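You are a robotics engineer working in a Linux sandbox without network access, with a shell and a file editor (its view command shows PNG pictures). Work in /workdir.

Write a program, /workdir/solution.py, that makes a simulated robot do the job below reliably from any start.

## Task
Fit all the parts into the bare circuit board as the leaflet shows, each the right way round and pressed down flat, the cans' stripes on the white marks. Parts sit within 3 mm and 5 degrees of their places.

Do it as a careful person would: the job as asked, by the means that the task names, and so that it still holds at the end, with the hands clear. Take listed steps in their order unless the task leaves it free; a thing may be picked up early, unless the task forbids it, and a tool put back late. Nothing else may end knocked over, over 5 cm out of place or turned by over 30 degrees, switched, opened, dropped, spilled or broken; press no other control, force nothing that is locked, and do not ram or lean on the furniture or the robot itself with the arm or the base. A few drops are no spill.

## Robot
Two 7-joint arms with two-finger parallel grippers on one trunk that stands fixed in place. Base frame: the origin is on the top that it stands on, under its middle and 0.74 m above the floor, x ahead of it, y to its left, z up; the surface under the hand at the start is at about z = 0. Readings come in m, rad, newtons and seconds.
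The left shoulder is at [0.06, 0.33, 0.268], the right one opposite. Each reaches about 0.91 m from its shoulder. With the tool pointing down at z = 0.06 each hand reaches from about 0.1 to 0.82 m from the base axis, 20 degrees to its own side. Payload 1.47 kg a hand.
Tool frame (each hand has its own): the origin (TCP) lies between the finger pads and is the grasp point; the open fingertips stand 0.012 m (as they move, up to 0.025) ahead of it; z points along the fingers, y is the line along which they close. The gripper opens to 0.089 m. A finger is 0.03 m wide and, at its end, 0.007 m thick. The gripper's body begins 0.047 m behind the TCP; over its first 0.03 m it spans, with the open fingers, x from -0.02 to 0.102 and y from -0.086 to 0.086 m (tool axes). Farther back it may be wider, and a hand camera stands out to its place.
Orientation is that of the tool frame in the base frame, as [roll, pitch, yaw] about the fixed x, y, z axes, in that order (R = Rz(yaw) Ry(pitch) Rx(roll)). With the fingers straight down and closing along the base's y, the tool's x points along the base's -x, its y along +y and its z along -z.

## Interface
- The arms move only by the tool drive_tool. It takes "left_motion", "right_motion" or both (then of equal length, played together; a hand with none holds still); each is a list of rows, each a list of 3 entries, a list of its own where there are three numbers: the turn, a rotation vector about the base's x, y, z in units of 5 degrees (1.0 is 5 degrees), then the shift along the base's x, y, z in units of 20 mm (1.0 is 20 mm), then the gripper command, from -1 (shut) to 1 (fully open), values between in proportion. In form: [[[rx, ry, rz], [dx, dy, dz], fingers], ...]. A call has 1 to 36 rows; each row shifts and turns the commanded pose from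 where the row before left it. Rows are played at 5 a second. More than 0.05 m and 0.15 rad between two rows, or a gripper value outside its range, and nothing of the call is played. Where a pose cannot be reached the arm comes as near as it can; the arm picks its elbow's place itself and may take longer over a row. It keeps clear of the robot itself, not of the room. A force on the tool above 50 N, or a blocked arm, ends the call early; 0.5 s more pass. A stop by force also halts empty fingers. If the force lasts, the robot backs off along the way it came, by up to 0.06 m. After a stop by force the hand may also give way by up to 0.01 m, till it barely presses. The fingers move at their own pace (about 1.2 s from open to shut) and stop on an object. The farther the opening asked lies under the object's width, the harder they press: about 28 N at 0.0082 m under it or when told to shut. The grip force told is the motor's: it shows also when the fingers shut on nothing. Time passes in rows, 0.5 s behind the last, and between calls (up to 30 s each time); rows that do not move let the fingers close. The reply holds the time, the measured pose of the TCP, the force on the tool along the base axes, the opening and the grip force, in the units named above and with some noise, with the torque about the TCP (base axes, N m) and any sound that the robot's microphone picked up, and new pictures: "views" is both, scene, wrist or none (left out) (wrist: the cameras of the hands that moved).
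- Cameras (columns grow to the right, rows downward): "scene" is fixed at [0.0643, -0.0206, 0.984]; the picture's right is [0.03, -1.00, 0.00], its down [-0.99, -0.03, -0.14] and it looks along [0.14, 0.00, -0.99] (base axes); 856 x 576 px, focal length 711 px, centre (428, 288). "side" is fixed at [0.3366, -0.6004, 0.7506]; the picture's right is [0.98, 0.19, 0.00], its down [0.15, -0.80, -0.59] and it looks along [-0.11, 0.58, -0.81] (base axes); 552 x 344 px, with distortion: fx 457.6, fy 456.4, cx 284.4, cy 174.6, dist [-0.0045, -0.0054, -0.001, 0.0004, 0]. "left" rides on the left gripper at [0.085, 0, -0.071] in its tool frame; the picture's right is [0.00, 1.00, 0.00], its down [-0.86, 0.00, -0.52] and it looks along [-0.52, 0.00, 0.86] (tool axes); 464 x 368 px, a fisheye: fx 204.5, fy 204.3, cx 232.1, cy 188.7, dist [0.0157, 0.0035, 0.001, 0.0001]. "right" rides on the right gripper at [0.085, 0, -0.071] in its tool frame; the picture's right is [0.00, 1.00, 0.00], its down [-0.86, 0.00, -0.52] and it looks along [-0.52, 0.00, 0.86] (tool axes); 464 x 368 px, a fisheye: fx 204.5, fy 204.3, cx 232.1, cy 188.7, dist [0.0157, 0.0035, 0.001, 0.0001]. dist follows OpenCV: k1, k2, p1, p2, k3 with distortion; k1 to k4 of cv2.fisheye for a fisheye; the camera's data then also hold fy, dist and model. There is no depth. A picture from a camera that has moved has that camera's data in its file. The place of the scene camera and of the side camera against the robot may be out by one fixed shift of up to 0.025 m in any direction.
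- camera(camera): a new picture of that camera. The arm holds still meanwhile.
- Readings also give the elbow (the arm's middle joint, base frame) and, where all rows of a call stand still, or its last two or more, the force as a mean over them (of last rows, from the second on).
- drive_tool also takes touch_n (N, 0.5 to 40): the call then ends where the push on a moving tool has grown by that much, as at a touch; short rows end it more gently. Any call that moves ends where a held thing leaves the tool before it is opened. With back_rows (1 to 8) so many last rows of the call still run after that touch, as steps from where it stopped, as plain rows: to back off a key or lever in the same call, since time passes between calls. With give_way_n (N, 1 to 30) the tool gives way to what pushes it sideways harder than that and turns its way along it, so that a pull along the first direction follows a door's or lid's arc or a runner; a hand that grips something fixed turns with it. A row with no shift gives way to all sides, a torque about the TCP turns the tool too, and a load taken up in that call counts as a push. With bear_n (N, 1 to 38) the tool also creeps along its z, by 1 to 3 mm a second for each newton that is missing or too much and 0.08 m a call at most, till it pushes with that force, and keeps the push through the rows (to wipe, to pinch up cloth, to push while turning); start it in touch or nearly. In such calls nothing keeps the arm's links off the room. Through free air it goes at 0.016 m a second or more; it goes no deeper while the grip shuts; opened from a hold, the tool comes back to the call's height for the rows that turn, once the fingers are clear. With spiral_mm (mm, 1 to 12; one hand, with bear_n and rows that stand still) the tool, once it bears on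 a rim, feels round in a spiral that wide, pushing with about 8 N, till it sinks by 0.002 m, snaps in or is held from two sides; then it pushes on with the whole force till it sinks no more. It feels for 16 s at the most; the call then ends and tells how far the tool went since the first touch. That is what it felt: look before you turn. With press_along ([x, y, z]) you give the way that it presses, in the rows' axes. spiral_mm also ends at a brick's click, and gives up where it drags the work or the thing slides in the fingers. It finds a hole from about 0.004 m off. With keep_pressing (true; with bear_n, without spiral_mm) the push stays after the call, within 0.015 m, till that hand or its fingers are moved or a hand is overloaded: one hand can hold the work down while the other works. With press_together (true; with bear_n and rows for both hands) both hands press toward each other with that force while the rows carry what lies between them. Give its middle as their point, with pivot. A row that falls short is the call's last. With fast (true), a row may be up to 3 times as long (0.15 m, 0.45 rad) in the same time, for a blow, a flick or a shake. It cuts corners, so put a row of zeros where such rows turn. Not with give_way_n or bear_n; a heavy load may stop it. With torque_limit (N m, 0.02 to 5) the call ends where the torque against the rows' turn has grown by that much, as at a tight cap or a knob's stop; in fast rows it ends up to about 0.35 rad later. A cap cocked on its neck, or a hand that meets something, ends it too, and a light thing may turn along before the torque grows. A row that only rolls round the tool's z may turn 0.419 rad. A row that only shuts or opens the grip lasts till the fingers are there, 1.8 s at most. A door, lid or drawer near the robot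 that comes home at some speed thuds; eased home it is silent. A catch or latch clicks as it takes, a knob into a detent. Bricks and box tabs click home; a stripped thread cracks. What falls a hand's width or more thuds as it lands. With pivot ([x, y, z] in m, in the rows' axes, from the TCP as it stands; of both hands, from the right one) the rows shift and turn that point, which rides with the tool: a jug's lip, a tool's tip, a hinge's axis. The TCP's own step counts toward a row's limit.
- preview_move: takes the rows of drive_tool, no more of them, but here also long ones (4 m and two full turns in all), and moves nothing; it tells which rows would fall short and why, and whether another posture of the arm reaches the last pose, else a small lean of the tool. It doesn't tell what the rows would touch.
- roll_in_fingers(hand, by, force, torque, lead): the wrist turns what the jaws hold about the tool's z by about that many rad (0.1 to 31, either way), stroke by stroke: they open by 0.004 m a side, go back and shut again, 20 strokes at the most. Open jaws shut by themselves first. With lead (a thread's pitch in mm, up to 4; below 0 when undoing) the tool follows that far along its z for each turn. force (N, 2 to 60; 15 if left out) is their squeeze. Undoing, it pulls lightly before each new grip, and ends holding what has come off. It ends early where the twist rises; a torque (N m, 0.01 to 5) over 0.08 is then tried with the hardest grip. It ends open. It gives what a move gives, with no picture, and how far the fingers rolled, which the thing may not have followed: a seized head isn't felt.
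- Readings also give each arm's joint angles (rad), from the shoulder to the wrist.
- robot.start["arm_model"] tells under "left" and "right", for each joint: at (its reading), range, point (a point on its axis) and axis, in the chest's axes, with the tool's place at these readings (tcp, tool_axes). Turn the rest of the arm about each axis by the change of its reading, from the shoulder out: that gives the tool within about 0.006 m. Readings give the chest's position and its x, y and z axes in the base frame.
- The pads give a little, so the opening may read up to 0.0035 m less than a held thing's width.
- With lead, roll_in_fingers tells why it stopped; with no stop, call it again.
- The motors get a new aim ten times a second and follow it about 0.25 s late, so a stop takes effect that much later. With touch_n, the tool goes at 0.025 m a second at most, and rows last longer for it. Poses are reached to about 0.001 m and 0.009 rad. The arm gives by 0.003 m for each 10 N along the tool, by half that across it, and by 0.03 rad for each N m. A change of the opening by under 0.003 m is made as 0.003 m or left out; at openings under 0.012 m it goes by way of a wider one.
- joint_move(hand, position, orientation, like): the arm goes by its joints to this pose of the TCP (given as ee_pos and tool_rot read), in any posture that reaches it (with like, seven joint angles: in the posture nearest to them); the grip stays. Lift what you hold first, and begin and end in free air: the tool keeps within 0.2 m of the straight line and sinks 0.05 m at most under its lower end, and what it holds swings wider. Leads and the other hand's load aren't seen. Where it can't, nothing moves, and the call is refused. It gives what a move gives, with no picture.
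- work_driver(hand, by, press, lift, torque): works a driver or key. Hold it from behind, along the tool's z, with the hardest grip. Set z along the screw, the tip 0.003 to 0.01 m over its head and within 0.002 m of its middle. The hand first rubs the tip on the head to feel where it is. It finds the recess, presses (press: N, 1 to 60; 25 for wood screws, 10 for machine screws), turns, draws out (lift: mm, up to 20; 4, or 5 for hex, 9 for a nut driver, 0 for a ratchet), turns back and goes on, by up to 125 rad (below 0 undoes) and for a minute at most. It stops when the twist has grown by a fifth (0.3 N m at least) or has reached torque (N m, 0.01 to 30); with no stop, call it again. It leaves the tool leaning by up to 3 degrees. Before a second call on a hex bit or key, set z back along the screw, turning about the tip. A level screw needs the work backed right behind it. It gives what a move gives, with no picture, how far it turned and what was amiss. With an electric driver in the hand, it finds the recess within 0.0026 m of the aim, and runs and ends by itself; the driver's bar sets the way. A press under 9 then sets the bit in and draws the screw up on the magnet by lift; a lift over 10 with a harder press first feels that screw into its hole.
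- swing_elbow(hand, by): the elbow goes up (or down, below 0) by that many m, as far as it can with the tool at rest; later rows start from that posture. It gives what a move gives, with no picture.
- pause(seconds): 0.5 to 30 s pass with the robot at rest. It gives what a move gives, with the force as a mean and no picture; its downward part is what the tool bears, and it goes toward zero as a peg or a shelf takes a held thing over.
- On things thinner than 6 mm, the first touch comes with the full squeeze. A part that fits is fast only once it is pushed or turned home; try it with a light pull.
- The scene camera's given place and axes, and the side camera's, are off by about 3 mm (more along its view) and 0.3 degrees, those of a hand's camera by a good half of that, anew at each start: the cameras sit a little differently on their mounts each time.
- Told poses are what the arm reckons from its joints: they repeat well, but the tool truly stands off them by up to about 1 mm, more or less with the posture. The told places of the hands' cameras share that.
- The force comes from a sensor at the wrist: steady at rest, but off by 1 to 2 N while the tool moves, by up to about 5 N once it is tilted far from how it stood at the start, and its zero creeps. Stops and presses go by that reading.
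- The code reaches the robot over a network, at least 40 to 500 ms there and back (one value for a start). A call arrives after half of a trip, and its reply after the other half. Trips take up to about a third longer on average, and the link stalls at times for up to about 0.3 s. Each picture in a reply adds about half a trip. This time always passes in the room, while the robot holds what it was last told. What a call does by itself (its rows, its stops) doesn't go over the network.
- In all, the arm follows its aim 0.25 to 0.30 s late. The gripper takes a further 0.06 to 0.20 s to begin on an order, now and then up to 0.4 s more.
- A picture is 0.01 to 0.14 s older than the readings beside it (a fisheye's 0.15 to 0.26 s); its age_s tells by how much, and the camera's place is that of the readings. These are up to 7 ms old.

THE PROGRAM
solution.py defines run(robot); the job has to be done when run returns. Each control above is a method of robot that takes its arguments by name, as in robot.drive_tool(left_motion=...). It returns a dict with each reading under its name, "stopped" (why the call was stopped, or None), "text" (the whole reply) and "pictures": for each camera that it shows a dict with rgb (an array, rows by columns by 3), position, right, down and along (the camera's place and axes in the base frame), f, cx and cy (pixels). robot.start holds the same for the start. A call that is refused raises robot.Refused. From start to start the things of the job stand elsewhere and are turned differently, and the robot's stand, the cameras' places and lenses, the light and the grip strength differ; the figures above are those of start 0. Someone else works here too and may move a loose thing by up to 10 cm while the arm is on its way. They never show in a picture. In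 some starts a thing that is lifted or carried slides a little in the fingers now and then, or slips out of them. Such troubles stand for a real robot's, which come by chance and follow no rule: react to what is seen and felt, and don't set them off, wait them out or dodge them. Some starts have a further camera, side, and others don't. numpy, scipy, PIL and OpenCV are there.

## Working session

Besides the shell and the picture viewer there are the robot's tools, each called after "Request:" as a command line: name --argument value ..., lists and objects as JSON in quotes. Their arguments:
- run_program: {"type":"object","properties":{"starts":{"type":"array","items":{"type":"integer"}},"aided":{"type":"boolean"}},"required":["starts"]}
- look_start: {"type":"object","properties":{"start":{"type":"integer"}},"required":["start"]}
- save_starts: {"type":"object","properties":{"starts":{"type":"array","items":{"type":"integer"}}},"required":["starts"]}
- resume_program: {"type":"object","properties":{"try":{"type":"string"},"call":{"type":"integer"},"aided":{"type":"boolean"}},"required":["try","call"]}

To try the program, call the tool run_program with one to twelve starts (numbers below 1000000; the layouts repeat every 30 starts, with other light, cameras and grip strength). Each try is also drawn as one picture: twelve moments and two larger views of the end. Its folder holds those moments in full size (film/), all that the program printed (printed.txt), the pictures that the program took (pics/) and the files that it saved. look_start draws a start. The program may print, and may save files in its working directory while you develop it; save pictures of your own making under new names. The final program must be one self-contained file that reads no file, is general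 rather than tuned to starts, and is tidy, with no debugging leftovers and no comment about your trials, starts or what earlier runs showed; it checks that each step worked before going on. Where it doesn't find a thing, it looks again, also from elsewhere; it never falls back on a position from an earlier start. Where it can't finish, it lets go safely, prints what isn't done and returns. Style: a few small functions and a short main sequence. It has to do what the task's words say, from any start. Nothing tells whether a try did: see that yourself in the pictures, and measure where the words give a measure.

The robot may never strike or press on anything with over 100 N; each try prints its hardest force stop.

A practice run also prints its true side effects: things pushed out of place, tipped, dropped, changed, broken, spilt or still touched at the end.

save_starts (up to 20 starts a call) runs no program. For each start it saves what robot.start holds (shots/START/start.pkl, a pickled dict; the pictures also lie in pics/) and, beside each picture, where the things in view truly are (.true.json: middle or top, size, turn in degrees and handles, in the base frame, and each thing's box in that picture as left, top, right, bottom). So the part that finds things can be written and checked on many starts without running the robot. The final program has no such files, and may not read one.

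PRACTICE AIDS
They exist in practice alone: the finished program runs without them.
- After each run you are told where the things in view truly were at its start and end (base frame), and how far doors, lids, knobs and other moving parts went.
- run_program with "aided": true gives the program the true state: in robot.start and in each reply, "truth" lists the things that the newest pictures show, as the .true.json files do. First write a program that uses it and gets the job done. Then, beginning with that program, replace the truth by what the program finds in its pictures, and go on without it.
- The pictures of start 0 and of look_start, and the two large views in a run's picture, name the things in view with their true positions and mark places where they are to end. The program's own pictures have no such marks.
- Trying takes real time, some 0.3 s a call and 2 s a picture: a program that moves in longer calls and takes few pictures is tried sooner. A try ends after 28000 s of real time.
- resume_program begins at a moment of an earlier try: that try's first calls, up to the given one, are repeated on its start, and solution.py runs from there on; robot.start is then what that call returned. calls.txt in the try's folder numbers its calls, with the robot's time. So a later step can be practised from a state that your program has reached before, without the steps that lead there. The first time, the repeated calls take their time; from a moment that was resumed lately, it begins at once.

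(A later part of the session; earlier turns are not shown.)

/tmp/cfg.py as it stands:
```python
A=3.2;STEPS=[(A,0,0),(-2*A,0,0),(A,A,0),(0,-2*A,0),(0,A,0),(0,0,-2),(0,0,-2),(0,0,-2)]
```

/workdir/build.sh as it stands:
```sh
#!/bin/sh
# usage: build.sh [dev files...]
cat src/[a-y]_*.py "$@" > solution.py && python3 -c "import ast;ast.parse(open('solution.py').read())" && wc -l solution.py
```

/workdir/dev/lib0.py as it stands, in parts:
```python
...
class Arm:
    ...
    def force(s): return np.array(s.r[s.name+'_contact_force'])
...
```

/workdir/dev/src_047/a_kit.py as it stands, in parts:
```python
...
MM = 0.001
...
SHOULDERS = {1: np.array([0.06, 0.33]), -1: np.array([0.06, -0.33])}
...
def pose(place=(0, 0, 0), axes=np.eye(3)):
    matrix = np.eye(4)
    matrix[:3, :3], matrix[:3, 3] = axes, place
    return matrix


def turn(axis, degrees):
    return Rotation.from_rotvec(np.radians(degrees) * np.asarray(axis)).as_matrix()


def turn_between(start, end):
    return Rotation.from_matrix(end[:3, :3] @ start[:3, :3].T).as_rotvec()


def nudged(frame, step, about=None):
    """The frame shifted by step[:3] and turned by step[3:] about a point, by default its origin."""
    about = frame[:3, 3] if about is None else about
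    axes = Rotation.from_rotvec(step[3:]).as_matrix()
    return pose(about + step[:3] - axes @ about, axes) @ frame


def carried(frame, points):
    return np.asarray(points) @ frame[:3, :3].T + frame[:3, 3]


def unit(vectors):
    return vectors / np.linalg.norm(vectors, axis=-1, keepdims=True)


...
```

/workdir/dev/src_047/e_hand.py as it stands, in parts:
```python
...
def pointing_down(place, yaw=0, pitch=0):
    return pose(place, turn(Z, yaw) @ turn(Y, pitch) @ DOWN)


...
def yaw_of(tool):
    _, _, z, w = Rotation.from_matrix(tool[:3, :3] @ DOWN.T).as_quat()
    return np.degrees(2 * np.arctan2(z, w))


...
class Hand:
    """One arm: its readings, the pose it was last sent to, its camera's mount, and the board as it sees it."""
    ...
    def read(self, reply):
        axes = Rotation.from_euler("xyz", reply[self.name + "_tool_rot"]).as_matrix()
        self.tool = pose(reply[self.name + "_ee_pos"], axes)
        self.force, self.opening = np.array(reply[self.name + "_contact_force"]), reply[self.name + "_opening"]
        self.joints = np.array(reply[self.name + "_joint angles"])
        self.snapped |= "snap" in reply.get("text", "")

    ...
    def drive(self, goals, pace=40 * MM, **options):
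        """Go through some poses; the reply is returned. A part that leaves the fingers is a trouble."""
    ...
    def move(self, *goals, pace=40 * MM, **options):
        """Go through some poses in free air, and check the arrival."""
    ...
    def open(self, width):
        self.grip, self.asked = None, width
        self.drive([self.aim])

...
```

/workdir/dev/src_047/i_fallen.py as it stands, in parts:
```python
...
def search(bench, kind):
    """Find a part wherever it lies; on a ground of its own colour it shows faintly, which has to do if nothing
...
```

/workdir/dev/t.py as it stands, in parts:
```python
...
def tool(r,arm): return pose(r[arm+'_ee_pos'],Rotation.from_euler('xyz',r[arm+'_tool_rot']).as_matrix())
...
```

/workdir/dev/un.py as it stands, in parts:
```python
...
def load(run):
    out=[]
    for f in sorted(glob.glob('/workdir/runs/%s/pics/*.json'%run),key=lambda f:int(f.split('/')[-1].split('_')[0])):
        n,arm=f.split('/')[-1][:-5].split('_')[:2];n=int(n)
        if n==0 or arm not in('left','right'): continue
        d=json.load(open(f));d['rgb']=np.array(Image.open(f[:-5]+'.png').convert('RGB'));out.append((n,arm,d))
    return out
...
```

```bash
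cd /workdir && cat > /tmp/rock.py <<'E'
def run(robot):
    np.set_printoptions(precision=1,suppress=True,linewidth=200)
    s=dict(robot.start)
    name=min(('left','right'),key=lambda n:s[n+'_ee_pos'][2])
    p=robot.camera(camera=name);s['pictures']=p['pictures'];robot.start=s
    h=Hand(robot,name,1 if name=='left' else -1);h.asked=0
    def show(tag):
        r=robot.camera(camera=name);t=sorted(r['truth'],key=lambda t:np.linalg.norm(np.array(t['centre'][:2])-h.tool[:2,3]))
        print(tag,h.tool[:3,3]*1000,'F',h.force,h.snapped,t and (np.array(t[0]['centre'])*1000,t[0]['yaw'],t[0].get('tilt')))
    show('start')
    for d in STEPS:
        d=np.r_[d,0][:4]
        g=pose(d[:3]*MM)@h.aim@pose(axes=turn(Z,-d[3]))
        h.drive([g]*3);show(d)
        if h.snapped: break
E
echo "STEPS=[(0,0,5),(0,0,2),(0,0,2),(0,0,1.2),(0,0,1.2),(0,0,1.2),(0,0,1.2),(0,0,3),(0,0,-3),(0,0,-1.2),(0,0,-1.2),(0,0,-1.2),(-1.2,0,0),(-1.2,0,0),(-1.2,0,0),(3.6,0,0),(0,1.2,0),(0,1.2,0),(0,-3.6,0),(0,-1.2,0)]" > /tmp/cfg.py; ./build.sh /tmp/cfg.py /tmp/rock.py
```

```text
1614 solution.py
```

Request:
resume_program --try "046_start46" --call 632 --aided true

```text
start 46: the program ran to its end; ended at 908 s after 42 calls; force stops 0; side effects: tht big can is still touched; picture: runs/052_start46/film.png
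truly, at the start (base frame, m): round buzzer middle [0.198, 0.163, 0.016], turned -90.0 degrees; blue relay middle [0.198, -0.223, 0.019], turned -90.0 degrees; green terminal connector middle [0.198, 0.287, 0.02], turned -90.0 degrees; small transformer middle [0.198, 0.225, 0.02], turned -90.0 degrees; red film capacitor middle [0.198, -0.285, 0.021], turned -90.0 degrees; red film capacitor middle [0.198, -0.347, 0.021], turned -90.0 degrees; orange blade fuse middle [0.26, 0.287, 0.017], turned -90.0 degrees; orange blade fuse middle [0.26, 0.225, 0.017], turned -90.0 degrees; black can capacitor middle [0.322, 0.287, 0.024], turned -90.0 degrees; black can capacitor middle [0.322, 0.225, 0.024], turned -90.0 degrees; black can capacitor middle [0.26, 0.163, 0.024], turned -90.0 degrees; green control card middle [0.259, -0.223, 0.025], turned -90.0 degrees; heat sink middle [0.323, -0.232, 0.03], turned -90.0 degrees; heat sink middle [0.323, -0.338, 0.03], turned -90.0 degrees; copper ring inductor middle [0.26, -0.291, 0.03], turned -90.0 degrees; brown can capacitor middle [0.26, -0.347, 0.031], turned -90.0 degrees
truly, at the end (base frame, m): round buzzer middle [0.217, -0.004, 0.022], turned -90.0 degrees; blue relay middle [0.207, -0.112, 0.025], turned -90.0 degrees; green terminal connector middle [0.207, 0.054, 0.026], turned -90.0 degrees; small transformer middle [0.207, 0.022, 0.026], turned -90.0 degrees; red film capacitor middle [0.226, -0.076, 0.027], turned -90.0 degrees; red film capacitor middle [0.203, -0.076, 0.027], turned -90.0 degrees; orange blade fuse middle [0.253, 0.054, 0.031], turned -90.0 degrees; orange blade fuse middle [0.279, 0.054, 0.031], turned -90.0 degrees; black can capacitor middle [0.237, 0.022, 0.03], turned -90.0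 degrees; black can capacitor middle [0.285, 0.022, 0.03], turned -90.0 degrees; black can capacitor middle [0.261, 0.022, 0.03], turned -90.0 degrees; green control card middle [0.202, -0.034, 0.031], turned -90.0 degrees; heat sink middle [0.289, -0.094, 0.036], turned -90.0 degrees; heat sink middle [0.289, -0.026, 0.036], turned -90.0 degrees; copper ring inductor middle [0.26, -0.291, 0.03], turned -90.0 degrees; brown can capacitor middle [0.254, -0.075, 0.043], turned -87.0 degrees
start [255.8 -75.4  73.6] F [-2.5  5.8 22.1] False (array([256., -76.,  43.]), -87.0, 0)
[0 0 5 0] [255.7 -74.9  73.6] F [-0.3  0.3 12.4] False (array([256., -76.,  43.]), -87.0, 0)
[0 0 2 0] [255.7 -74.9  73.6] F [ 0.3 -0.5  8.8] False (array([256., -76.,  43.]), -87.0, 0)
[0 0 2 0] [255.6 -74.8  73.6] F [ 1.3 -2.3  4.4] False (array([256., -76.,  43.]), -87.0, 0)
[0.  0.  1.2 0. ] [255.5 -74.6  73.6] F [ 2.2 -4.1 -0.1] False (array([256., -76.,  43.]), -87.0, 0)
[0.  0.  1.2 0. ] [255.2 -74.5  74. ] F [ 2.2 -4.8 -1.6] False (array([256., -76.,  43.]), -87.0, 0)
[0.  0.  1.2 0. ] [254.2 -72.   74.4] F [-0.1 -0.5 -0.2] False (array([254., -74.,  44.]), -86.0, 2)
[0.  0.  1.2 0. ] [254.3 -72.4  75.5] F [-0.1 -0.5 -0.5] False (array([254., -74.,  45.]), -86.0, 2)
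[0 0 3 0] [254.3 -72.6  78.6] F [-0.1 -0.5 -0.7] False (array([254., -74.,  48.]), -86.0, 2)
[ 0  0 -3  0] [254.2 -72.9  75.7] F [-0.2 -0.6 -0.4] False (array([254., -74.,  45.]), -86.0, 2)
[ 0.   0.  -1.2  0. ] [254.2 -73.5  75.3] F [-0.7 -2.8  0.7] False (array([254., -75.,  44.]), -87.0, 2)
[ 0.   0.  -1.2  0. ] [254.2 -73.4  75.3] F [-1.3 -2.7  3.7] False (array([254., -75.,  44.]), -87.0, 2)
[ 0.   0.  -1.2  0. ] [254.2 -73.4  74.5] F [-1.1 -2.4  4.5] False (array([254., -75.,  44.]), -87.0, 2)
[-1.2  0.   0.   0. ] [254.  -73.4  74.4] F [ 0.4 -2.8  3. ] False (array([254., -75.,  44.]), -86.0, 2)
[-1.2  0.   0.   0. ] [253.8 -73.4  74.4] F [ 1.8 -2.9  2.8] False (array([254., -75.,  44.]), -86.0, 2)
[-1.2  0.   0.   0. ] [253.7 -73.5  74.2] F [ 3.1 -3.   2.4] False (array([254., -75.,  44.]), -86.0, 2)
[3.6 0.  0.  0. ] [254.1 -73.6  74.1] F [-2.  -2.8  3.6] False (array([254., -75.,  43.]), -87.0, 2)
[0.  1.2 0.  0. ] [254.  -73.3  74.1] F [-1.  -4.2  2.8] False (array([254., -75.,  43.]), -87.0, 2)
[0.  1.2 0.  0. ] [254.  -73.1  74.1] F [-0.8 -5.5  1.8] False (array([254., -75.,  43.]), -87.0, 2)
[ 0.  -3.6  0.   0. ] [254.2 -74.   73.7] F [-1.5  0.2  4.5] False (array([254., -75.,  43.]), -87.0, 2)
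[ 0.  -1.2  0.   0. ] [254.5 -74.2  73.8] F [-2.   1.7  6. ] False (array([254., -75.,  43.]), -87.0, 2)
```

```bash
cd /workdir && awk '/\[1304\]/{f=1} /===== inductor/{f=0} f' runs/046_start46/trace.txt | cut -c1-200 | head; grep -h -A3 'caught' runs/048_start46/trace.txt | cut -c1-200 | tail -12; sed -i "s/print(tag,h.tool\[:3,3\]\*1000,/print(tag,h.tool[:3,3]*1000,np.degrees(turn_between(T0,h.tool)),carried(h.tool,0.047*Z)[:2]*1000,/; s/    show('start')/    T0=h.tool;show('start')/" /tmp/rock.py; echo "STEPS=[(0,0,7),(-2.4,0,0),(0,1,-2),(0,1,-2),(0,1,-2),(0,1,-2),(0,1,-2),(0,1,-2),(0,1,-2)]" > /tmp/cfg.py; ./build.sh /tmp/cfg.py /tmp/rock.py
```

```text
[1304]  press 6  [ 0.2 -0.2  6. ][-0.1 -0.   0. ] 12.3/0 10.0/-0 8.0/0 6.7/3 6.0/8
[1306]   caught [-0.1  0.8  0.2] [-0.9 -8.9 -7. ]
[1308]  press 21 SNAP [ 0.7 -0.   1.7][ 0.1 -0.  -0.1] 5.8/7 4.1/9 1.7/8
[1308]  press 39 SNAP [ 0.7 -0.   1.7][ 0.1 -0.  -0.1] 
[ 152]   caught [0.2 0.5 0.2] [ -0.8 -10.2  -6.6]
[ 154]  press 15 SNAP [0.3 0.5 0.1][0.4 0.1 0. ] 2.7/7 0.1/6
[ 154]  press 39 SNAP [0.3 0.5 0.1][0.4 0.1 0. ] 
[ 159] ===== C4 call 106
--
[ 202]   caught [0.2 1.  0.1] [ 1.4 -6.3 -3.2]
[ 205]  press 21  [ 0.2 -0.4  5.9][-0.1  0.  -0.1] 6.6/12 6.5/15 6.5/20 5.9/24
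[ 212]  press 6  [ 0.3 -0.4  6.4][0.1 0.  0.3] 10.1/-0 8.3/1 6.7/4 6.4/6 6.4/14
[ 214]   caught [-0.   1.2 -0.2] [ 0.8 -4.2 -2.1]
[ 217]  press 23 SNAP [ 0.4 -0.2  1.4][-0.3  0.2  0. ] 6.7/12 6.5/16 3.8/12 1.4/12
[ 217]  press 39 SNAP [ 0.4 -0.2  1.4][-0.3  0.2  0. ] 
1614 solution.py
```

Request:
resume_program --try "046_start46" --call 632 --aided true

```text
start 46: the program ran to its end; ended at 893 s after 20 calls; force stops 0; side effects: tht big can is still touched; picture: runs/053_start46/film.png
truly, at the start (base frame, m): round buzzer middle [0.198, 0.163, 0.016], turned -90.0 degrees; blue relay middle [0.198, -0.223, 0.019], turned -90.0 degrees; green terminal connector middle [0.198, 0.287, 0.02], turned -90.0 degrees; small transformer middle [0.198, 0.225, 0.02], turned -90.0 degrees; red film capacitor middle [0.198, -0.285, 0.021], turned -90.0 degrees; red film capacitor middle [0.198, -0.347, 0.021], turned -90.0 degrees; orange blade fuse middle [0.26, 0.287, 0.017], turned -90.0 degrees; orange blade fuse middle [0.26, 0.225, 0.017], turned -90.0 degrees; black can capacitor middle [0.322, 0.287, 0.024], turned -90.0 degrees; black can capacitor middle [0.322, 0.225, 0.024], turned -90.0 degrees; black can capacitor middle [0.26, 0.163, 0.024], turned -90.0 degrees; green control card middle [0.259, -0.223, 0.025], turned -90.0 degrees; heat sink middle [0.323, -0.232, 0.03], turned -90.0 degrees; heat sink middle [0.323, -0.338, 0.03], turned -90.0 degrees; copper ring inductor middle [0.26, -0.291, 0.03], turned -90.0 degrees; brown can capacitor middle [0.26, -0.347, 0.031], turned -90.0 degrees
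truly, at the end (base frame, m): round buzzer middle [0.217, -0.004, 0.022], turned -90.0 degrees; blue relay middle [0.207, -0.112, 0.025], turned -90.0 degrees; green terminal connector middle [0.207, 0.054, 0.026], turned -90.0 degrees; small transformer middle [0.207, 0.022, 0.026], turned -90.0 degrees; red film capacitor middle [0.226, -0.076, 0.027], turned -90.0 degrees; red film capacitor middle [0.203, -0.076, 0.027], turned -90.0 degrees; orange blade fuse middle [0.253, 0.054, 0.031], turned -90.0 degrees; orange blade fuse middle [0.279, 0.054, 0.031], turned -90.0 degrees; black can capacitor middle [0.237, 0.022, 0.03], turned -90.0 degrees; black can capacitor middle [0.285, 0.022, 0.03], turned -90.0 degrees; black can capacitor middle [0.261, 0.022, 0.03], turned -90.0 degrees; green control card middle [0.202, -0.034, 0.031], turned -90.0 degrees; heat sink middle [0.289, -0.094, 0.036], turned -90.0 degrees; heat sink middle [0.289, -0.026, 0.036], turned -90.0 degrees; copper ring inductor middle [0.26, -0.291, 0.03], turned -90.0 degrees; brown can capacitor middle [0.256, -0.076, 0.043], turned -87.0 degrees
start [255.8 -75.4  73.6] [0. 0. 0.] [256.  -75.1] F [-2.5  5.8 22.1] False (array([256., -76.,  43.]), -87.0, 0)
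[0 0 7 0] [255.6 -74.6  73.6] [-0.5 -0.1  0.2] [255.8 -74.8] F [ 0.6 -1.5  8.5] False (array([256., -76.,  43.]), -87.0, 0)
[-2.4  0.   0.   0. ] [255.3 -74.7  73.6] [-0.5 -0.4  0.3] [255.8 -74.8] F [ 3.2 -0.8  8.3] False (array([256., -76.,  43.]), -87.0, 0)
[ 0  1 -2  0] [255.2 -74.5  73.6] [-0.6 -0.4  0.3] [255.7 -74.7] F [ 3.2 -1.4  9.4] False (array([256., -76.,  43.]), -87.0, 0)
[ 0  1 -2  0] [255.2 -74.4  73.6] [-0.8 -0.4  0.3] [255.7 -74.8] F [ 2.5 -1.4 12.7] False (array([256., -76.,  43.]), -87.0, 1)
[ 0  1 -2  0] [255.2 -74.2  73.6] [-0.9 -0.4  0.2] [255.7 -74.7] F [ 1.8 -1.1 16. ] False (array([256., -76.,  43.]), -87.0, 1)
[ 0  1 -2  0] [255.2 -74.1  73.6] [-1.1 -0.5  0.2] [255.7 -74.7] F [ 1.3 -0.9 19.3] False (array([256., -76.,  43.]), -87.0, 1)
[ 0  1 -2  0] [255.3 -74.2  73.6] [-1.  -0.3  0.2] [255.8 -74.8] F [ 0.4  0.8 23.6] False (array([256., -76.,  43.]), -87.0, 1)
[ 0  1 -2  0] [255.4 -74.3  73.4] [-1.1 -0.3  0.2] [255.9 -75. ] F [-0.1  1.  26.9] False (array([256., -76.,  43.]), -87.0, 1)
[ 0  1 -2  0] [255.4 -74.2  73.4] [-1.3 -0.4  0.2] [255.9 -75. ] F [-1.2  1.4 30.3] False (array([256., -76.,  43.]), -87.0, 1)
```

```bash
cd /workdir && python3 - <<'E'
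import glob,re
n=0
for f in sorted(glob.glob('/workdir/runs/0[34]*_start*/trace.txt')):
    if int(f.split('/')[3][:3])<37 or '045' in f: continue
    L=open(f).read().split('\n');site=None;seq=[]
    def flush():
        global n
        if any('F' in s for s in seq) and len(seq)<9 and n<45: n+=1;print(f.split('/')[3][:11],site,' '.join(seq))
    for i,l in enumerate(L):
        if '=====' in l or 'closed' in l:
            flush();seq=[]
            if '=====' in l: site=l.split()[-3]
        m=re.search(r' press 6 +(SNAP )?\[(.*?)\]',l)
        if m:
            v=m.group(2).split()
            seq.append('%s(%s,%s)%s'%('F' if 'free' in L[i+1] else 'c',*v)+('!' if 'SNAP' in L[i+2]+L[i+3] and 'free' not in L[i+1] else ''))
E
```

```text
037_start18 F2 c(0.1,0.5)6. F(0.2,0.7)5.8 c(-0.,0.4)5.
037_start23 T1 F(0.3,-0.2)7.7 c(0.6,-0.3)5.2!
037_start26 J1 F(0.6,0.3)5.4 c(0.1,0.1)3.7!
037_start26 C6 F(0.8,-0.1)7.4 c(0.6,-0.6)5.3!
037_start3 C5 F(-0.,-0.4)5.8 c(-0.1,0.5)5.4!
037_start3 C6 F(-0.1,-0.8)6. c(-0.2,-0.3)5.3!
038_start12 C5 F(0.1,-0.5)6. c(-0.2,-0.2)5.4!
038_start28 C5 F(0.,-0.5)6. c(0.1,-0.2)5.2!
038_start28 C6 F(0.4,-0.6)5.9 c(-0.6,0.1)4.3!
038_start29 C6 F(0.,-0.8)6.1 c(-0.1,-0.2)4.7!
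038_start29 U1 F(0.2,-0.7)5.9 c(0.,0.1)2.9!
039_start10 C5 c(0.1,0.2)6. F(-0.1,0.1)6. F(-0.4,-1.)5.5 F(-0.7,-0.)5.6 c(1.7,-0.)4.9!
039_start10 U1 F(-0.,0.5)6.6 c(0.1,-0.2)4.3!
039_start17 F2 F(-0.6,0.9)6.2 c(-0.5,0.5)5.6
039_start19 C6 F(0.9,1.1)5.8 c(0.1,0.1)4.7!
039_start19 U1 F(-0.2,0.7)6.3 c(0.1,-0.1)0.8!
039_start26 BZ F(0.1,-0.3)6.4 c(0.3,-0.4)7.4!
039_start27 J1 F(-0.2,0.3)6.7 c(0.6,-0.4)4.9!
```

```bash
cd /workdir && echo "STEPS=[(0,0,3),(0,0,0,-1.5),(0,0,0,-1.5),(0,0,0,-1.5),(0,0,0,-1.5),(0,0,0,-2),(0,0,0,-2),(0,0,0,-2),(0,0,0,14),(0,0,0,3),(0,0,0,3),(0,0,0,3)]" > /tmp/cfg.py; ./build.sh /tmp/cfg.py /tmp/rock.py
```

```text
1614 solution.py
```

Request:
resume_program --try "046_start46" --call 632 --aided true

```text
start 46: the program ran to its end; ended at 897 s after 26 calls; force stops 0; side effects: tht big can is still touched; picture: runs/054_start46/film.png
truly, at the start (base frame, m): round buzzer middle [0.198, 0.163, 0.016], turned -90.0 degrees; blue relay middle [0.198, -0.223, 0.019], turned -90.0 degrees; green terminal connector middle [0.198, 0.287, 0.02], turned -90.0 degrees; small transformer middle [0.198, 0.225, 0.02], turned -90.0 degrees; red film capacitor middle [0.198, -0.285, 0.021], turned -90.0 degrees; red film capacitor middle [0.198, -0.347, 0.021], turned -90.0 degrees; orange blade fuse middle [0.26, 0.287, 0.017], turned -90.0 degrees; orange blade fuse middle [0.26, 0.225, 0.017], turned -90.0 degrees; black can capacitor middle [0.322, 0.287, 0.024], turned -90.0 degrees; black can capacitor middle [0.322, 0.225, 0.024], turned -90.0 degrees; black can capacitor middle [0.26, 0.163, 0.024], turned -90.0 degrees; green control card middle [0.259, -0.223, 0.025], turned -90.0 degrees; heat sink middle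 [0.323, -0.232, 0.03], turned -90.0 degrees; heat sink middle [0.323, -0.338, 0.03], turned -90.0 degrees; copper ring inductor middle [0.26, -0.291, 0.03], turned -90.0 degrees; brown can capacitor middle [0.26, -0.347, 0.031], turned -90.0 degrees
truly, at the end (base frame, m): round buzzer middle [0.217, -0.004, 0.022], turned -90.0 degrees; blue relay middle [0.207, -0.112, 0.025], turned -90.0 degrees; green terminal connector middle [0.207, 0.054, 0.026], turned -90.0 degrees; small transformer middle [0.207, 0.022, 0.026], turned -90.0 degrees; red film capacitor middle [0.226, -0.076, 0.027], turned -90.0 degrees; red film capacitor middle [0.203, -0.076, 0.027], turned -90.0 degrees; orange blade fuse middle [0.253, 0.054, 0.031], turned -90.0 degrees; orange blade fuse middle [0.279, 0.054, 0.031], turned -90.0 degrees; black can capacitor middle [0.237, 0.022, 0.03], turned -90.0 degrees; black can capacitor middle [0.285, 0.022, 0.03], turned -90.0 degrees; black can capacitor middle [0.261, 0.022, 0.03], turned -90.0 degrees; green control card middle [0.202, -0.034, 0.031], turned -90.0 degrees; heat sink middle [0.289, -0.094, 0.036], turned -90.0 degrees; heat sink middle [0.289, -0.026, 0.036], turned -90.0 degrees; copper ring inductor middle [0.26, -0.291, 0.03], turned -90.0 degrees; brown can capacitor middle [0.256, -0.077, 0.043], turned -76.0 degrees
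start [255.8 -75.4  73.6] [0. 0. 0.] [256.  -75.1] F [-2.5  5.8 22.1] False (array([256., -76.,  43.]), -87.0, 0)
[0 0 3 0] [255.7 -75.3  73.6] [-0.1 -0.1  0.2] [255.9 -75.1] F [-1.8  4.  17.7] False (array([256., -76.,  43.]), -87.0, 0)
[ 0.   0.   0.  -1.5] [255.7 -75.2  73.6] [-0.2 -0.1 -1.3] [255.9 -75.1] F [-1.7  3.8 18.1] False (array([256., -76.,  43.]), -89.0, 0)
[ 0.   0.   0.  -1.5] [256.  -75.   73.6] [-0.3  0.2 -2.7] [256. -75.] F [-2.   3.7 18. ] False (array([256., -76.,  43.]), -90.0, 0)
[ 0.   0.   0.  -1.5] [255.8 -75.1  73.6] [-0.2 -0.1 -4.1] [256. -75.] F [-2.3  3.7 18. ] False (array([256., -76.,  43.]), -91.0, 0)
[ 0.   0.   0.  -1.5] [256.  -75.   73.6] [-0.3  0.1 -5.6] [256.1 -75. ] F [-1.4  1.1 14.6] False (array([256., -76.,  43.]), -93.0, 0)
[ 0  0  0 -2] [255.8 -75.4  73.6] [ 0.1 -0.1 -7.5] [256.1 -75.1] F [-2.2  2.2 15.5] False (array([256., -76.,  43.]), -95.0, 1)
[ 0  0  0 -2] [255.9 -75.1  73.6] [-0.2 -0.  -9.5] [256.1 -75.1] F [-0.3  2.4 15.3] False (array([256., -76.,  43.]), -97.0, 0)
[ 0  0  0 -2] [256.2 -75.2  73.6] [ -0.1   0.2 -11.6] [256.2 -75. ] F [-1.5  3.3 15.3] False (array([256., -76.,  43.]), -99.0, 1)
[ 0  0  0 14] [255.8 -75.2  73.6] [-0.2 -0.2  2. ] [256.1 -75.1] F [-0.5  2.8 15.2] False (array([256., -76.,  43.]), -85.0, 0)
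[0 0 0 3] [256.  -75.1  73.6] [-0.4  0.1  4.8] [256.1 -75.1] F [-1.2  2.3 15.2] False (array([256., -76.,  43.]), -83.0, 0)
[0 0 0 3] [255.8 -75.1  73.5] [-0.3 -0.2  7.7] [256.1 -75.1] F [-1.4  2.9 14.9] False (array([256., -76.,  43.]), -80.0, 0)
[0 0 0 3] [255.9 -76.1  73.4] [-0.5 -0.1 11.1] [256.2 -76.2] F [-0.8  1.  14.3] False (array([256., -77.,  43.]), -76.0, 0)
```

```bash
cd /workdir && cat > /tmp/scan.py <<'E'
def run(robot):
    np.set_printoptions(precision=1,suppress=True,linewidth=200)
    s=dict(robot.start)
    name=min(('left','right'),key=lambda n:s[n+'_ee_pos'][2])
    p=robot.camera(camera=name);s['pictures']=p['pictures'];robot.start=s
    h=Hand(robot,name,1 if name=='left' else -1);h.asked=0
    h.drive([pose(7*MM*Z)@h.aim]);h.drive([pose(7*MM*Z)@h.aim]);h.drive([pose(5*MM*Z)@h.aim])
    yaw=yaw_of(h.tool)-3
    h.move(pointing_down([.256,-.075,.082],yaw));h.move(pointing_down([.256,-.075,.082],yaw));un=h.force
    for x,y in PTS:
        g=pointing_down([x*MM,y*MM,.0669],yaw)
        h.move(pose(.011*Z)@g)
        out=[]
        while h.force[2]-un[2]<5 and h.tool[2,3]>.072:
            h.drive([nudged(h.aim,np.r_[.6*(g-h.tool)[:2,3]*(np.linalg.norm(h.force-un)<1),-1.2*MM,0,0,0])])
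            if np.linalg.norm(h.force-un)>.7: out.append('%s%s'%(np.r_[carried(h.tool,.047*Z)[:2],h.tool[2,3]]*1000-[255,-75,73.6],h.force-un))
        print((x,y),' '.join(out[:1]+out[1:][-1:]),h.snapped)
        h.drive([pose(7*MM*Z)@h.tool],pace=5*MM)
E
echo "PTS=[(256,-79),(256,-78),(256,-77),(256,-76),(256,-75),(256,-74),(256,-73),(256,-72),(256,-71),(259,-75),(258,-75),(257,-75),(255,-75),(254,-75),(253,-75),(252,-75),(251,-75)]" > /tmp/cfg.py; ./build.sh /tmp/cfg.py /tmp/scan.py
```

```text
1617 solution.py
```

Request:
resume_program --try "046_start46" --call 632 --aided true

```text
start 46: the program crashed; ended at 886 s after 6 calls; force stops 0; side effects: tht big can is still touched; picture: runs/055_start46/film.png
truly, at the start (base frame, m): round buzzer middle [0.198, 0.163, 0.016], turned -90.0 degrees; blue relay middle [0.198, -0.223, 0.019], turned -90.0 degrees; green terminal connector middle [0.198, 0.287, 0.02], turned -90.0 degrees; small transformer middle [0.198, 0.225, 0.02], turned -90.0 degrees; red film capacitor middle [0.198, -0.285, 0.021], turned -90.0 degrees; red film capacitor middle [0.198, -0.347, 0.021], turned -90.0 degrees; orange blade fuse middle [0.26, 0.287, 0.017], turned -90.0 degrees; orange blade fuse middle [0.26, 0.225, 0.017], turned -90.0 degrees; black can capacitor middle [0.322, 0.287, 0.024], turned -90.0 degrees; black can capacitor middle [0.322, 0.225, 0.024], turned -90.0 degrees; black can capacitor middle [0.26, 0.163, 0.024], turned -90.0 degrees; green control card middle [0.259, -0.223, 0.025], turned -90.0 degrees; heat sink middle [0.323, -0.232, 0.03], turned -90.0 degrees; heat sink middle [0.323, -0.338, 0.03], turned -90.0 degrees; copper ring inductor middle [0.26, -0.291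, 0.03], turned -90.0 degrees; brown can capacitor middle [0.26, -0.347, 0.031], turned -90.0 degrees
truly, at the end (base frame, m): round buzzer middle [0.217, -0.004, 0.022], turned -90.0 degrees; blue relay middle [0.207, -0.112, 0.025], turned -90.0 degrees; green terminal connector middle [0.207, 0.054, 0.026], turned -90.0 degrees; small transformer middle [0.207, 0.022, 0.026], turned -90.0 degrees; red film capacitor middle [0.226, -0.076, 0.027], turned -90.0 degrees; red film capacitor middle [0.203, -0.076, 0.027], turned -90.0 degrees; orange blade fuse middle [0.253, 0.054, 0.031], turned -90.0 degrees; orange blade fuse middle [0.279, 0.054, 0.031], turned -90.0 degrees; black can capacitor middle [0.237, 0.022, 0.03], turned -90.0 degrees; black can capacitor middle [0.285, 0.022, 0.03], turned -90.0 degrees; black can capacitor middle [0.261, 0.022, 0.03], turned -90.0 degrees; green control card middle [0.202, -0.034, 0.031], turned -90.0 degrees; heat sink middle [0.289, -0.094, 0.036], turned -90.0 degrees; heat sink middle [0.289, -0.026, 0.036], turned -90.0 degrees; copper ring inductor middle [0.26, -0.291, 0.03], turned -90.0 degrees; brown can capacitor middle [0.254, -0.075, 0.043], turned -90.0 degrees
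Traceback (most recent call last):
  File "solution.py", line 1608, in run
    h.move(pointing_down([.256,-.075,.082],yaw));h.move(pointing_down([.256,-.075,.082],yaw));un=h.force
    ~~~~~~^^^^^^^^^^^^^^^^^^^^^^^^^^^^^^^^^^^^^^
  File "solution.py", line 855, in move
    raise Astray(f"the {self.name} hand did not get where it was sent")
<run_path>.Astray: the left hand did not get where it was sent
```

```bash
cd /workdir && sed -i 's/^    yaw=yaw_of(h.tool)-3/    h.drive([h.aim]*3);h.aim=h.tool;yaw=yaw_of(h.tool)-3/' /tmp/scan.py && ./build.sh /tmp/cfg.py /tmp/scan.py
```

```text
1617 solution.py
```

Request:
resume_program --try "046_start46" --call 632 --aided true

```text
start 46: the program ran to its end; ended at 1001 s after 135 calls; force stops 0; side effects: tht big can is still touched; picture: runs/056_start46/film.png
truly, at the start (base frame, m): round buzzer middle [0.198, 0.163, 0.016], turned -90.0 degrees; blue relay middle [0.198, -0.223, 0.019], turned -90.0 degrees; green terminal connector middle [0.198, 0.287, 0.02], turned -90.0 degrees; small transformer middle [0.198, 0.225, 0.02], turned -90.0 degrees; red film capacitor middle [0.198, -0.285, 0.021], turned -90.0 degrees; red film capacitor middle [0.198, -0.347, 0.021], turned -90.0 degrees; orange blade fuse middle [0.26, 0.287, 0.017], turned -90.0 degrees; orange blade fuse middle [0.26, 0.225, 0.017], turned -90.0 degrees; black can capacitor middle [0.322, 0.287, 0.024], turned -90.0 degrees; black can capacitor middle [0.322, 0.225, 0.024], turned -90.0 degrees; black can capacitor middle [0.26, 0.163, 0.024], turned -90.0 degrees; green control card middle [0.259, -0.223, 0.025], turned -90.0 degrees; heat sink middle [0.323, -0.232, 0.03], turned -90.0 degrees; heat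 sink middle [0.323, -0.338, 0.03], turned -90.0 degrees; copper ring inductor middle [0.26, -0.291, 0.03], turned -90.0 degrees; brown can capacitor middle [0.26, -0.347, 0.031], turned -90.0 degrees
truly, at the end (base frame, m): round buzzer middle [0.217, -0.004, 0.022], turned -90.0 degrees; blue relay middle [0.207, -0.112, 0.025], turned -90.0 degrees; green terminal connector middle [0.207, 0.054, 0.026], turned -90.0 degrees; small transformer middle [0.207, 0.022, 0.026], turned -90.0 degrees; red film capacitor middle [0.226, -0.076, 0.027], turned -90.0 degrees; red film capacitor middle [0.203, -0.076, 0.027], turned -90.0 degrees; orange blade fuse middle [0.253, 0.054, 0.031], turned -90.0 degrees; orange blade fuse middle [0.279, 0.054, 0.031], turned -90.0 degrees; black can capacitor middle [0.237, 0.022, 0.03], turned -90.0 degrees; black can capacitor middle [0.285, 0.022, 0.03], turned -90.0 degrees; black can capacitor middle [0.261, 0.022, 0.03], turned -90.0 degrees; green control card middle [0.202, -0.034, 0.031], turned -90.0 degrees; heat sink middle [0.289, -0.094, 0.036], turned -90.0 degrees; heat sink middle [0.289, -0.026, 0.036], turned -90.0 degrees; copper ring inductor middle [0.26, -0.291, 0.03], turned -90.0 degrees; brown can capacitor middle [0.251, -0.076, 0.051], turned -90.0 degrees
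(256, -79) [ 1.2 -3.9  0.3][-0.7 -0.4  4.3] [ 1.2 -3.9  0.3][-1.1  0.4  6.3] False
(256, -78) [ 1.2 -3.4  0.2][-0.3  0.6  2.1] [ 1.3 -3.4  0.2][-0.9  2.   5.3] False
(256, -77) [ 1.4 -2.2  0.5][-0.4  0.3  1.3] [ 1.4 -2.3  0.5][-1.   1.6  5. ] False
(256, -76) [ 1.5 -1.2  0.5][-0.3 -0.5  2. ] [ 1.5 -1.1  0.5][-1.3  2.3  7.5] False
(256, -75) [0.9 0.4 0.9][0.8 1.2 0.3] [ 0.7  0.7 -2. ][-0.6  2.9  5.6] False
(256, -74) [1.1 0.5 1.6][-0.5 -0.4  0.6] [ 0.7  0.5 -0.2][-2.5  0.9  5.3] False
(256, -73) [1.4 2.1 0.7][-0.2  0.8  1.5] [1.4 2.1 0.7][-1.2  2.1  5. ] False
(256, -72) [2.1 2.5 1. ][-0.1  0.8  0.1] [1.2 3.3 0.9][-0.7  2.   5.1] False
(256, -71) [1.7 4.  0.6][-0.5  0.5  2.1] [1.8 4.  0.6][-1.1  1.7  5.2] False
(259, -75) [ 4.5 -0.   0.9][-0.5  0.1  1.4] [ 4.6 -0.1  0.9][-1.   1.4  5.2] False
(258, -75) [2.7 0.1 0.7][0.4 0.1 1.4] [ 2.7 -0.   0.7][-0.6  1.5  5.3] False
(257, -75) [2.1 0.3 0.7][0.2 0.5 1.2] [2.2 0.3 0.7][-0.4  1.7  5. ] False
(255, -75) [0.1 0.3 3.6][ 0.4  0.7 -0.2] [ 0.2  0.4 -1.6][-0.2  1.9  5.1] False
(254, -75) [-1.   0.4  1.5][-0.1  0.8  0.7] [-0.7  0.3  0.7][-0.5  2.3  5.3] False
(253, -75) [-1.6 -0.5  0.5][0.4 0.6 1.3] [-1.6 -0.6  0.5][-1.   1.3  6.2] False
(252, -75) [-2.9 -0.3  0.6][-0.1  0.7  1.1] [-2.8 -0.4  0.6][-1.1  1.5  6.5] False
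(251, -75) [-4.2  0.2  3.6][-0.5  0.6  0.3] [-4.  -0.3  0.6][-1.2  2.7  7.2] False
```

```bash
cd /workdir; cat > /tmp/rub.py <<'E'
def run(robot):
    np.set_printoptions(precision=1,suppress=True,linewidth=200)
    s=dict(robot.start)
    name=min(('left','right'),key=lambda n:s[n+'_ee_pos'][2])
    p=robot.camera(camera=name);s['pictures']=p['pictures'];robot.start=s
    h=Hand(robot,name,1 if name=='left' else -1);h.asked=0;T0=h.tool
    def show(tag): print(tag,(h.tool-T0)[:3,3]*1000,np.degrees(turn_between(T0,h.tool)),(carried(h.tool,L*Z)-carried(T0,L*Z))[:2]*1000,'F',h.force,h.snapped)
    show('start');mid=h.aim
    for ang in ANG:
        for sgn in (1,-1):
            h.drive([pose(sgn*A*MM*turn(Z,ang)@X)@mid],pace=PACE*MM);show((ang,sgn))
            if h.snapped: return
    h.drive([mid]);show('end')
E
echo "A=4;PACE=2;L=.047;ANG=[0,90,45,135]" > /tmp/cfg.py; ./build.sh /tmp/cfg.py /tmp/rub.py
```

```text
1612 solution.py
```

Request:
resume_program --try "046_start46" --call 626 --aided true

```text
start 46: the program ran to its end; ended at 887 s after 10 calls; force stops 0; side effects: tht big can is still touched; picture: runs/057_start46/film.png
truly, at the start (base frame, m): round buzzer middle [0.198, 0.163, 0.016], turned -90.0 degrees; blue relay middle [0.198, -0.223, 0.019], turned -90.0 degrees; green terminal connector middle [0.198, 0.287, 0.02], turned -90.0 degrees; small transformer middle [0.198, 0.225, 0.02], turned -90.0 degrees; red film capacitor middle [0.198, -0.285, 0.021], turned -90.0 degrees; red film capacitor middle [0.198, -0.347, 0.021], turned -90.0 degrees; orange blade fuse middle [0.26, 0.287, 0.017], turned -90.0 degrees; orange blade fuse middle [0.26, 0.225, 0.017], turned -90.0 degrees; black can capacitor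 middle [0.322, 0.287, 0.024], turned -90.0 degrees; black can capacitor middle [0.322, 0.225, 0.024], turned -90.0 degrees; black can capacitor middle [0.26, 0.163, 0.024], turned -90.0 degrees; green control card middle [0.259, -0.223, 0.025], turned -90.0 degrees; heat sink middle [0.323, -0.232, 0.03], turned -90.0 degrees; heat sink middle [0.323, -0.338, 0.03], turned -90.0 degrees; copper ring inductor middle [0.26, -0.291, 0.03], turned -90.0 degrees; brown can capacitor middle [0.26, -0.347, 0.031], turned -90.0 degrees
truly, at the end (base frame, m): round buzzer middle [0.217, -0.004, 0.022], turned -90.0 degrees; blue relay middle [0.207, -0.112, 0.025], turned -90.0 degrees; green terminal connector middle [0.207, 0.054, 0.026], turned -90.0 degrees; small transformer middle [0.207, 0.022, 0.026], turned -90.0 degrees; red film capacitor middle [0.226, -0.076, 0.027], turned -90.0 degrees; red film capacitor middle [0.203, -0.076, 0.027], turned -90.0 degrees; orange blade fuse middle [0.253, 0.054, 0.031], turned -90.0 degrees; orange blade fuse middle [0.279, 0.054, 0.031], turned -90.0 degrees; black can capacitor middle [0.237, 0.022, 0.03], turned -90.0 degrees; black can capacitor middle [0.285, 0.022, 0.03], turned -90.0 degrees; black can capacitor middle [0.261, 0.022, 0.03], turned -90.0 degrees; green control card middle [0.202, -0.034, 0.031], turned -90.0 degrees; heat sink middle [0.289, -0.094, 0.036], turned -90.0 degrees; heat sink middle [0.289, -0.026, 0.036], turned -90.0 degrees; copper ring inductor middle [0.26, -0.291, 0.03], turned -90.0 degrees; brown can capacitor middle [0.256, -0.076, 0.043], turned -87.0 degrees
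start [0. 0. 0.] [0. 0. 0.] [0. 0.] F [-0.6  1.7  9.7] False
(0, 1) [ 0.5 -0.1  0. ] [ 0.1  0.6 -0.2] [0. 0.] F [-6.2  1.9 11.4] False
(0, -1) [-0.3  0.3 -0.2] [-0.3 -0.5  0.2] [0.1 0.1] F [ 4.8 -0.4  7.6] False
(90, 1) [-0.3  1.  -0.1] [-0.9 -0.2 -0.1] [-0.1  0.2] F [ 1.5 -5.   5.2] False
(90, -1) [ 0.2 -0.9 -0.2] [0.7 0.1 0.1] [ 0.1 -0.3] F [-1.4  6.8 13.1] False
(45, 1) [ 0.5  0.6 -0.1] [-0.4  0.3 -0.3] [0.2 0.3] F [-4.3 -2.4  8.2] False
(45, -1) [-0.3 -0.7  0. ] [ 0.5 -0.4  0.2] [ 0.  -0.3] F [ 3.5  5.2 10.9] False
(135, 1) [-0.4  0.8 -0.2] [-0.8 -0.5  0.1] [0.  0.2] F [ 3.5 -3.4  5.4] False
(135, -1) [ 0.5 -0.6 -0.1] [ 0.6  0.5 -0.1] [ 0.1 -0.1] F [-5.4  5.2 13.2] False
end [ 0.2  0.  -0.3] [-0.   0.1 -0. ] [ 0.2 -0. ] F [-1.1  1.2  9.4] False
```

```bash
cd /workdir && cat > /tmp/scan.py <<'E'
import pickle
def run(robot):
    s=dict(robot.start)
    name=min(('left','right'),key=lambda n:s[n+'_ee_pos'][2])
    p=robot.camera(camera=name);s['pictures']=p['pictures'];robot.start=s
    h=Hand(robot,name,1 if name=='left' else -1);h.asked=0;z0=h.tool[2,3]
    h.drive([pose(14*MM*Z)@h.aim]);h.drive([h.aim]*3);h.aim=h.tool;yaw0=yaw_of(h.tool);R=[]
    for dyaw in YAWS:
      yaw=yaw0+dyaw
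      for x,y in PTS:
        g=pointing_down([x*MM,y*MM,z0-.0065],yaw)
        h.move(pose(.0115*Z)@g);un=h.force;out=[]
        while h.force[2]-un[2]<LOAD and h.tool[2,3]>z0-.0012:
            f=h.force-un;step=np.r_[.6*(g-h.tool)[:2,3],-1.5*MM,0,0,0]
            if f[2]>2: step+=np.r_[(0.12*f[:2]+0.3*unit(SHOULDERS[h.side]-g[:2,3]))*MM,0,.7*turn_between(h.tool,g)]
            h.drive([nudged(h.aim,step)])
            out.append(np.r_[carried(h.tool,L*Z)[:2]*1000,(h.tool[2,3]-z0)*1000,h.force-un])
        R.append((dyaw,x,y,np.array(out),h.snapped))
        if h.snapped: break
        h.drive([pose(7*MM*Z)@h.tool],pace=5*MM)
        if h.force[2]-un[2]<-2: h.drive([pose(4*MM*Z)@h.aim],pace=5*MM)
      if h.snapped: break
    pickle.dump(R,open('scan.pkl','wb'));print(len(R),h.snapped)
E
echo "L=.047;LOAD=11;YAWS=[0];PTS=[(255.2+.45*i,-74.7+.45*j) for i in range(-4,5) for j in range(-4,5)]" > /tmp/cfg.py; ./build.sh /tmp/cfg.py /tmp/scan.py
cat > dev/scanplot.py <<'E'
import pickle,sys,numpy as np,cv2
R=pickle.load(open(sys.argv[1]+'/scan.pkl','rb'));c=np.mean([r[1:3] for r in R],0);S=130
ims=[]
for yaw in sorted({r[0] for r in R}):
    im=np.full((760,760,3),255,np.uint8);P=lambda p:tuple(int(v) for v in (380+(p[0]-c[0])*S,380-(p[1]-c[1])*S))
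    for k in range(-3,4):
        cv2.line(im,P(c+[k,-3]),P(c+[k,3]),(220,220,220));cv2.line(im,P(c+[-3,k]),P(c+[3,k]),(220,220,220))
    for d,x,y,o,sn in R:
        if d!=yaw: continue
        free=o[np.linalg.norm(o[:,3:],axis=1)<1.2];a=free[-1] if len(free) else o[0];e=o[-1]
        col=(0,160,0) if e[2]<-1.1 else (0,0,255) if e[2]<float(sys.argv[2]) else (200,100,0)
        cv2.line(im,P(a),P(e),(170,170,170));cv2.circle(im,P(e),4,col,-1);cv2.putText(im,'%.1f'%e[2],(P(e)[0]+4,P(e)[1]-3),0,.35,col)
    ims.append(im)
cv2.imwrite('/workdir/v/scan.png',np.hstack(ims));print(c)
E
```

```text
1622 solution.py
```

Request:
resume_program --try "046_start46" --call 626 --aided true

```text
start 46: the program ran to its end; ended at 1571 s after 782 calls; force stops 0; side effects: tht big can is still touched; picture: runs/058_start46/film.png
truly, at the start (base frame, m): round buzzer middle [0.198, 0.163, 0.016], turned -90.0 degrees; blue relay middle [0.198, -0.223, 0.019], turned -90.0 degrees; green terminal connector middle [0.198, 0.287, 0.02], turned -90.0 degrees; small transformer middle [0.198, 0.225, 0.02], turned -90.0 degrees; red film capacitor middle [0.198, -0.285, 0.021], turned -90.0 degrees; red film capacitor middle [0.198, -0.347, 0.021], turned -90.0 degrees; orange blade fuse middle [0.26, 0.287, 0.017], turned -90.0 degrees; orange blade fuse middle [0.26, 0.225, 0.017], turned -90.0 degrees; black can capacitor middle [0.322, 0.287, 0.024], turned -90.0 degrees; black can capacitor middle [0.322, 0.225, 0.024], turned -90.0 degrees; black can capacitor middle [0.26, 0.163, 0.024], turned -90.0 degrees; green control card middle [0.259, -0.223, 0.025], turned -90.0 degrees; heat sink middle [0.323, -0.232, 0.03], turned -90.0 degrees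; heat sink middle [0.323, -0.338, 0.03], turned -90.0 degrees; copper ring inductor middle [0.26, -0.291, 0.03], turned -90.0 degrees; brown can capacitor middle [0.26, -0.347, 0.031], turned -90.0 degrees
truly, at the end (base frame, m): round buzzer middle [0.217, -0.004, 0.022], turned -90.0 degrees; blue relay middle [0.207, -0.112, 0.025], turned -90.0 degrees; green terminal connector middle [0.207, 0.054, 0.026], turned -90.0 degrees; small transformer middle [0.207, 0.022, 0.026], turned -90.0 degrees; red film capacitor middle [0.226, -0.076, 0.027], turned -90.0 degrees; red film capacitor middle [0.203, -0.076, 0.027], turned -90.0 degrees; orange blade fuse middle [0.253, 0.054, 0.031], turned -90.0 degrees; orange blade fuse middle [0.279, 0.054, 0.031], turned -90.0 degrees; black can capacitor middle [0.237, 0.022, 0.03], turned -90.0 degrees; black can capacitor middle [0.285, 0.022, 0.03], turned -90.0 degrees; black can capacitor middle [0.261, 0.022, 0.03], turned -90.0 degrees; green control card middle [0.202, -0.034, 0.031], turned -90.0 degrees; heat sink middle [0.289, -0.094, 0.036], turned -90.0 degrees; heat sink middle [0.289, -0.026, 0.036], turned -90.0 degrees; copper ring inductor middle [0.26, -0.291, 0.03], turned -90.0 degrees; brown can capacitor middle [0.257, -0.074, 0.05], turned -72.0 degrees
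81 False
```

```bash
cd /workdir && python3 dev/scanplot.py runs/058_start46 0.1
```

```text
[255.2 -74.7]
```

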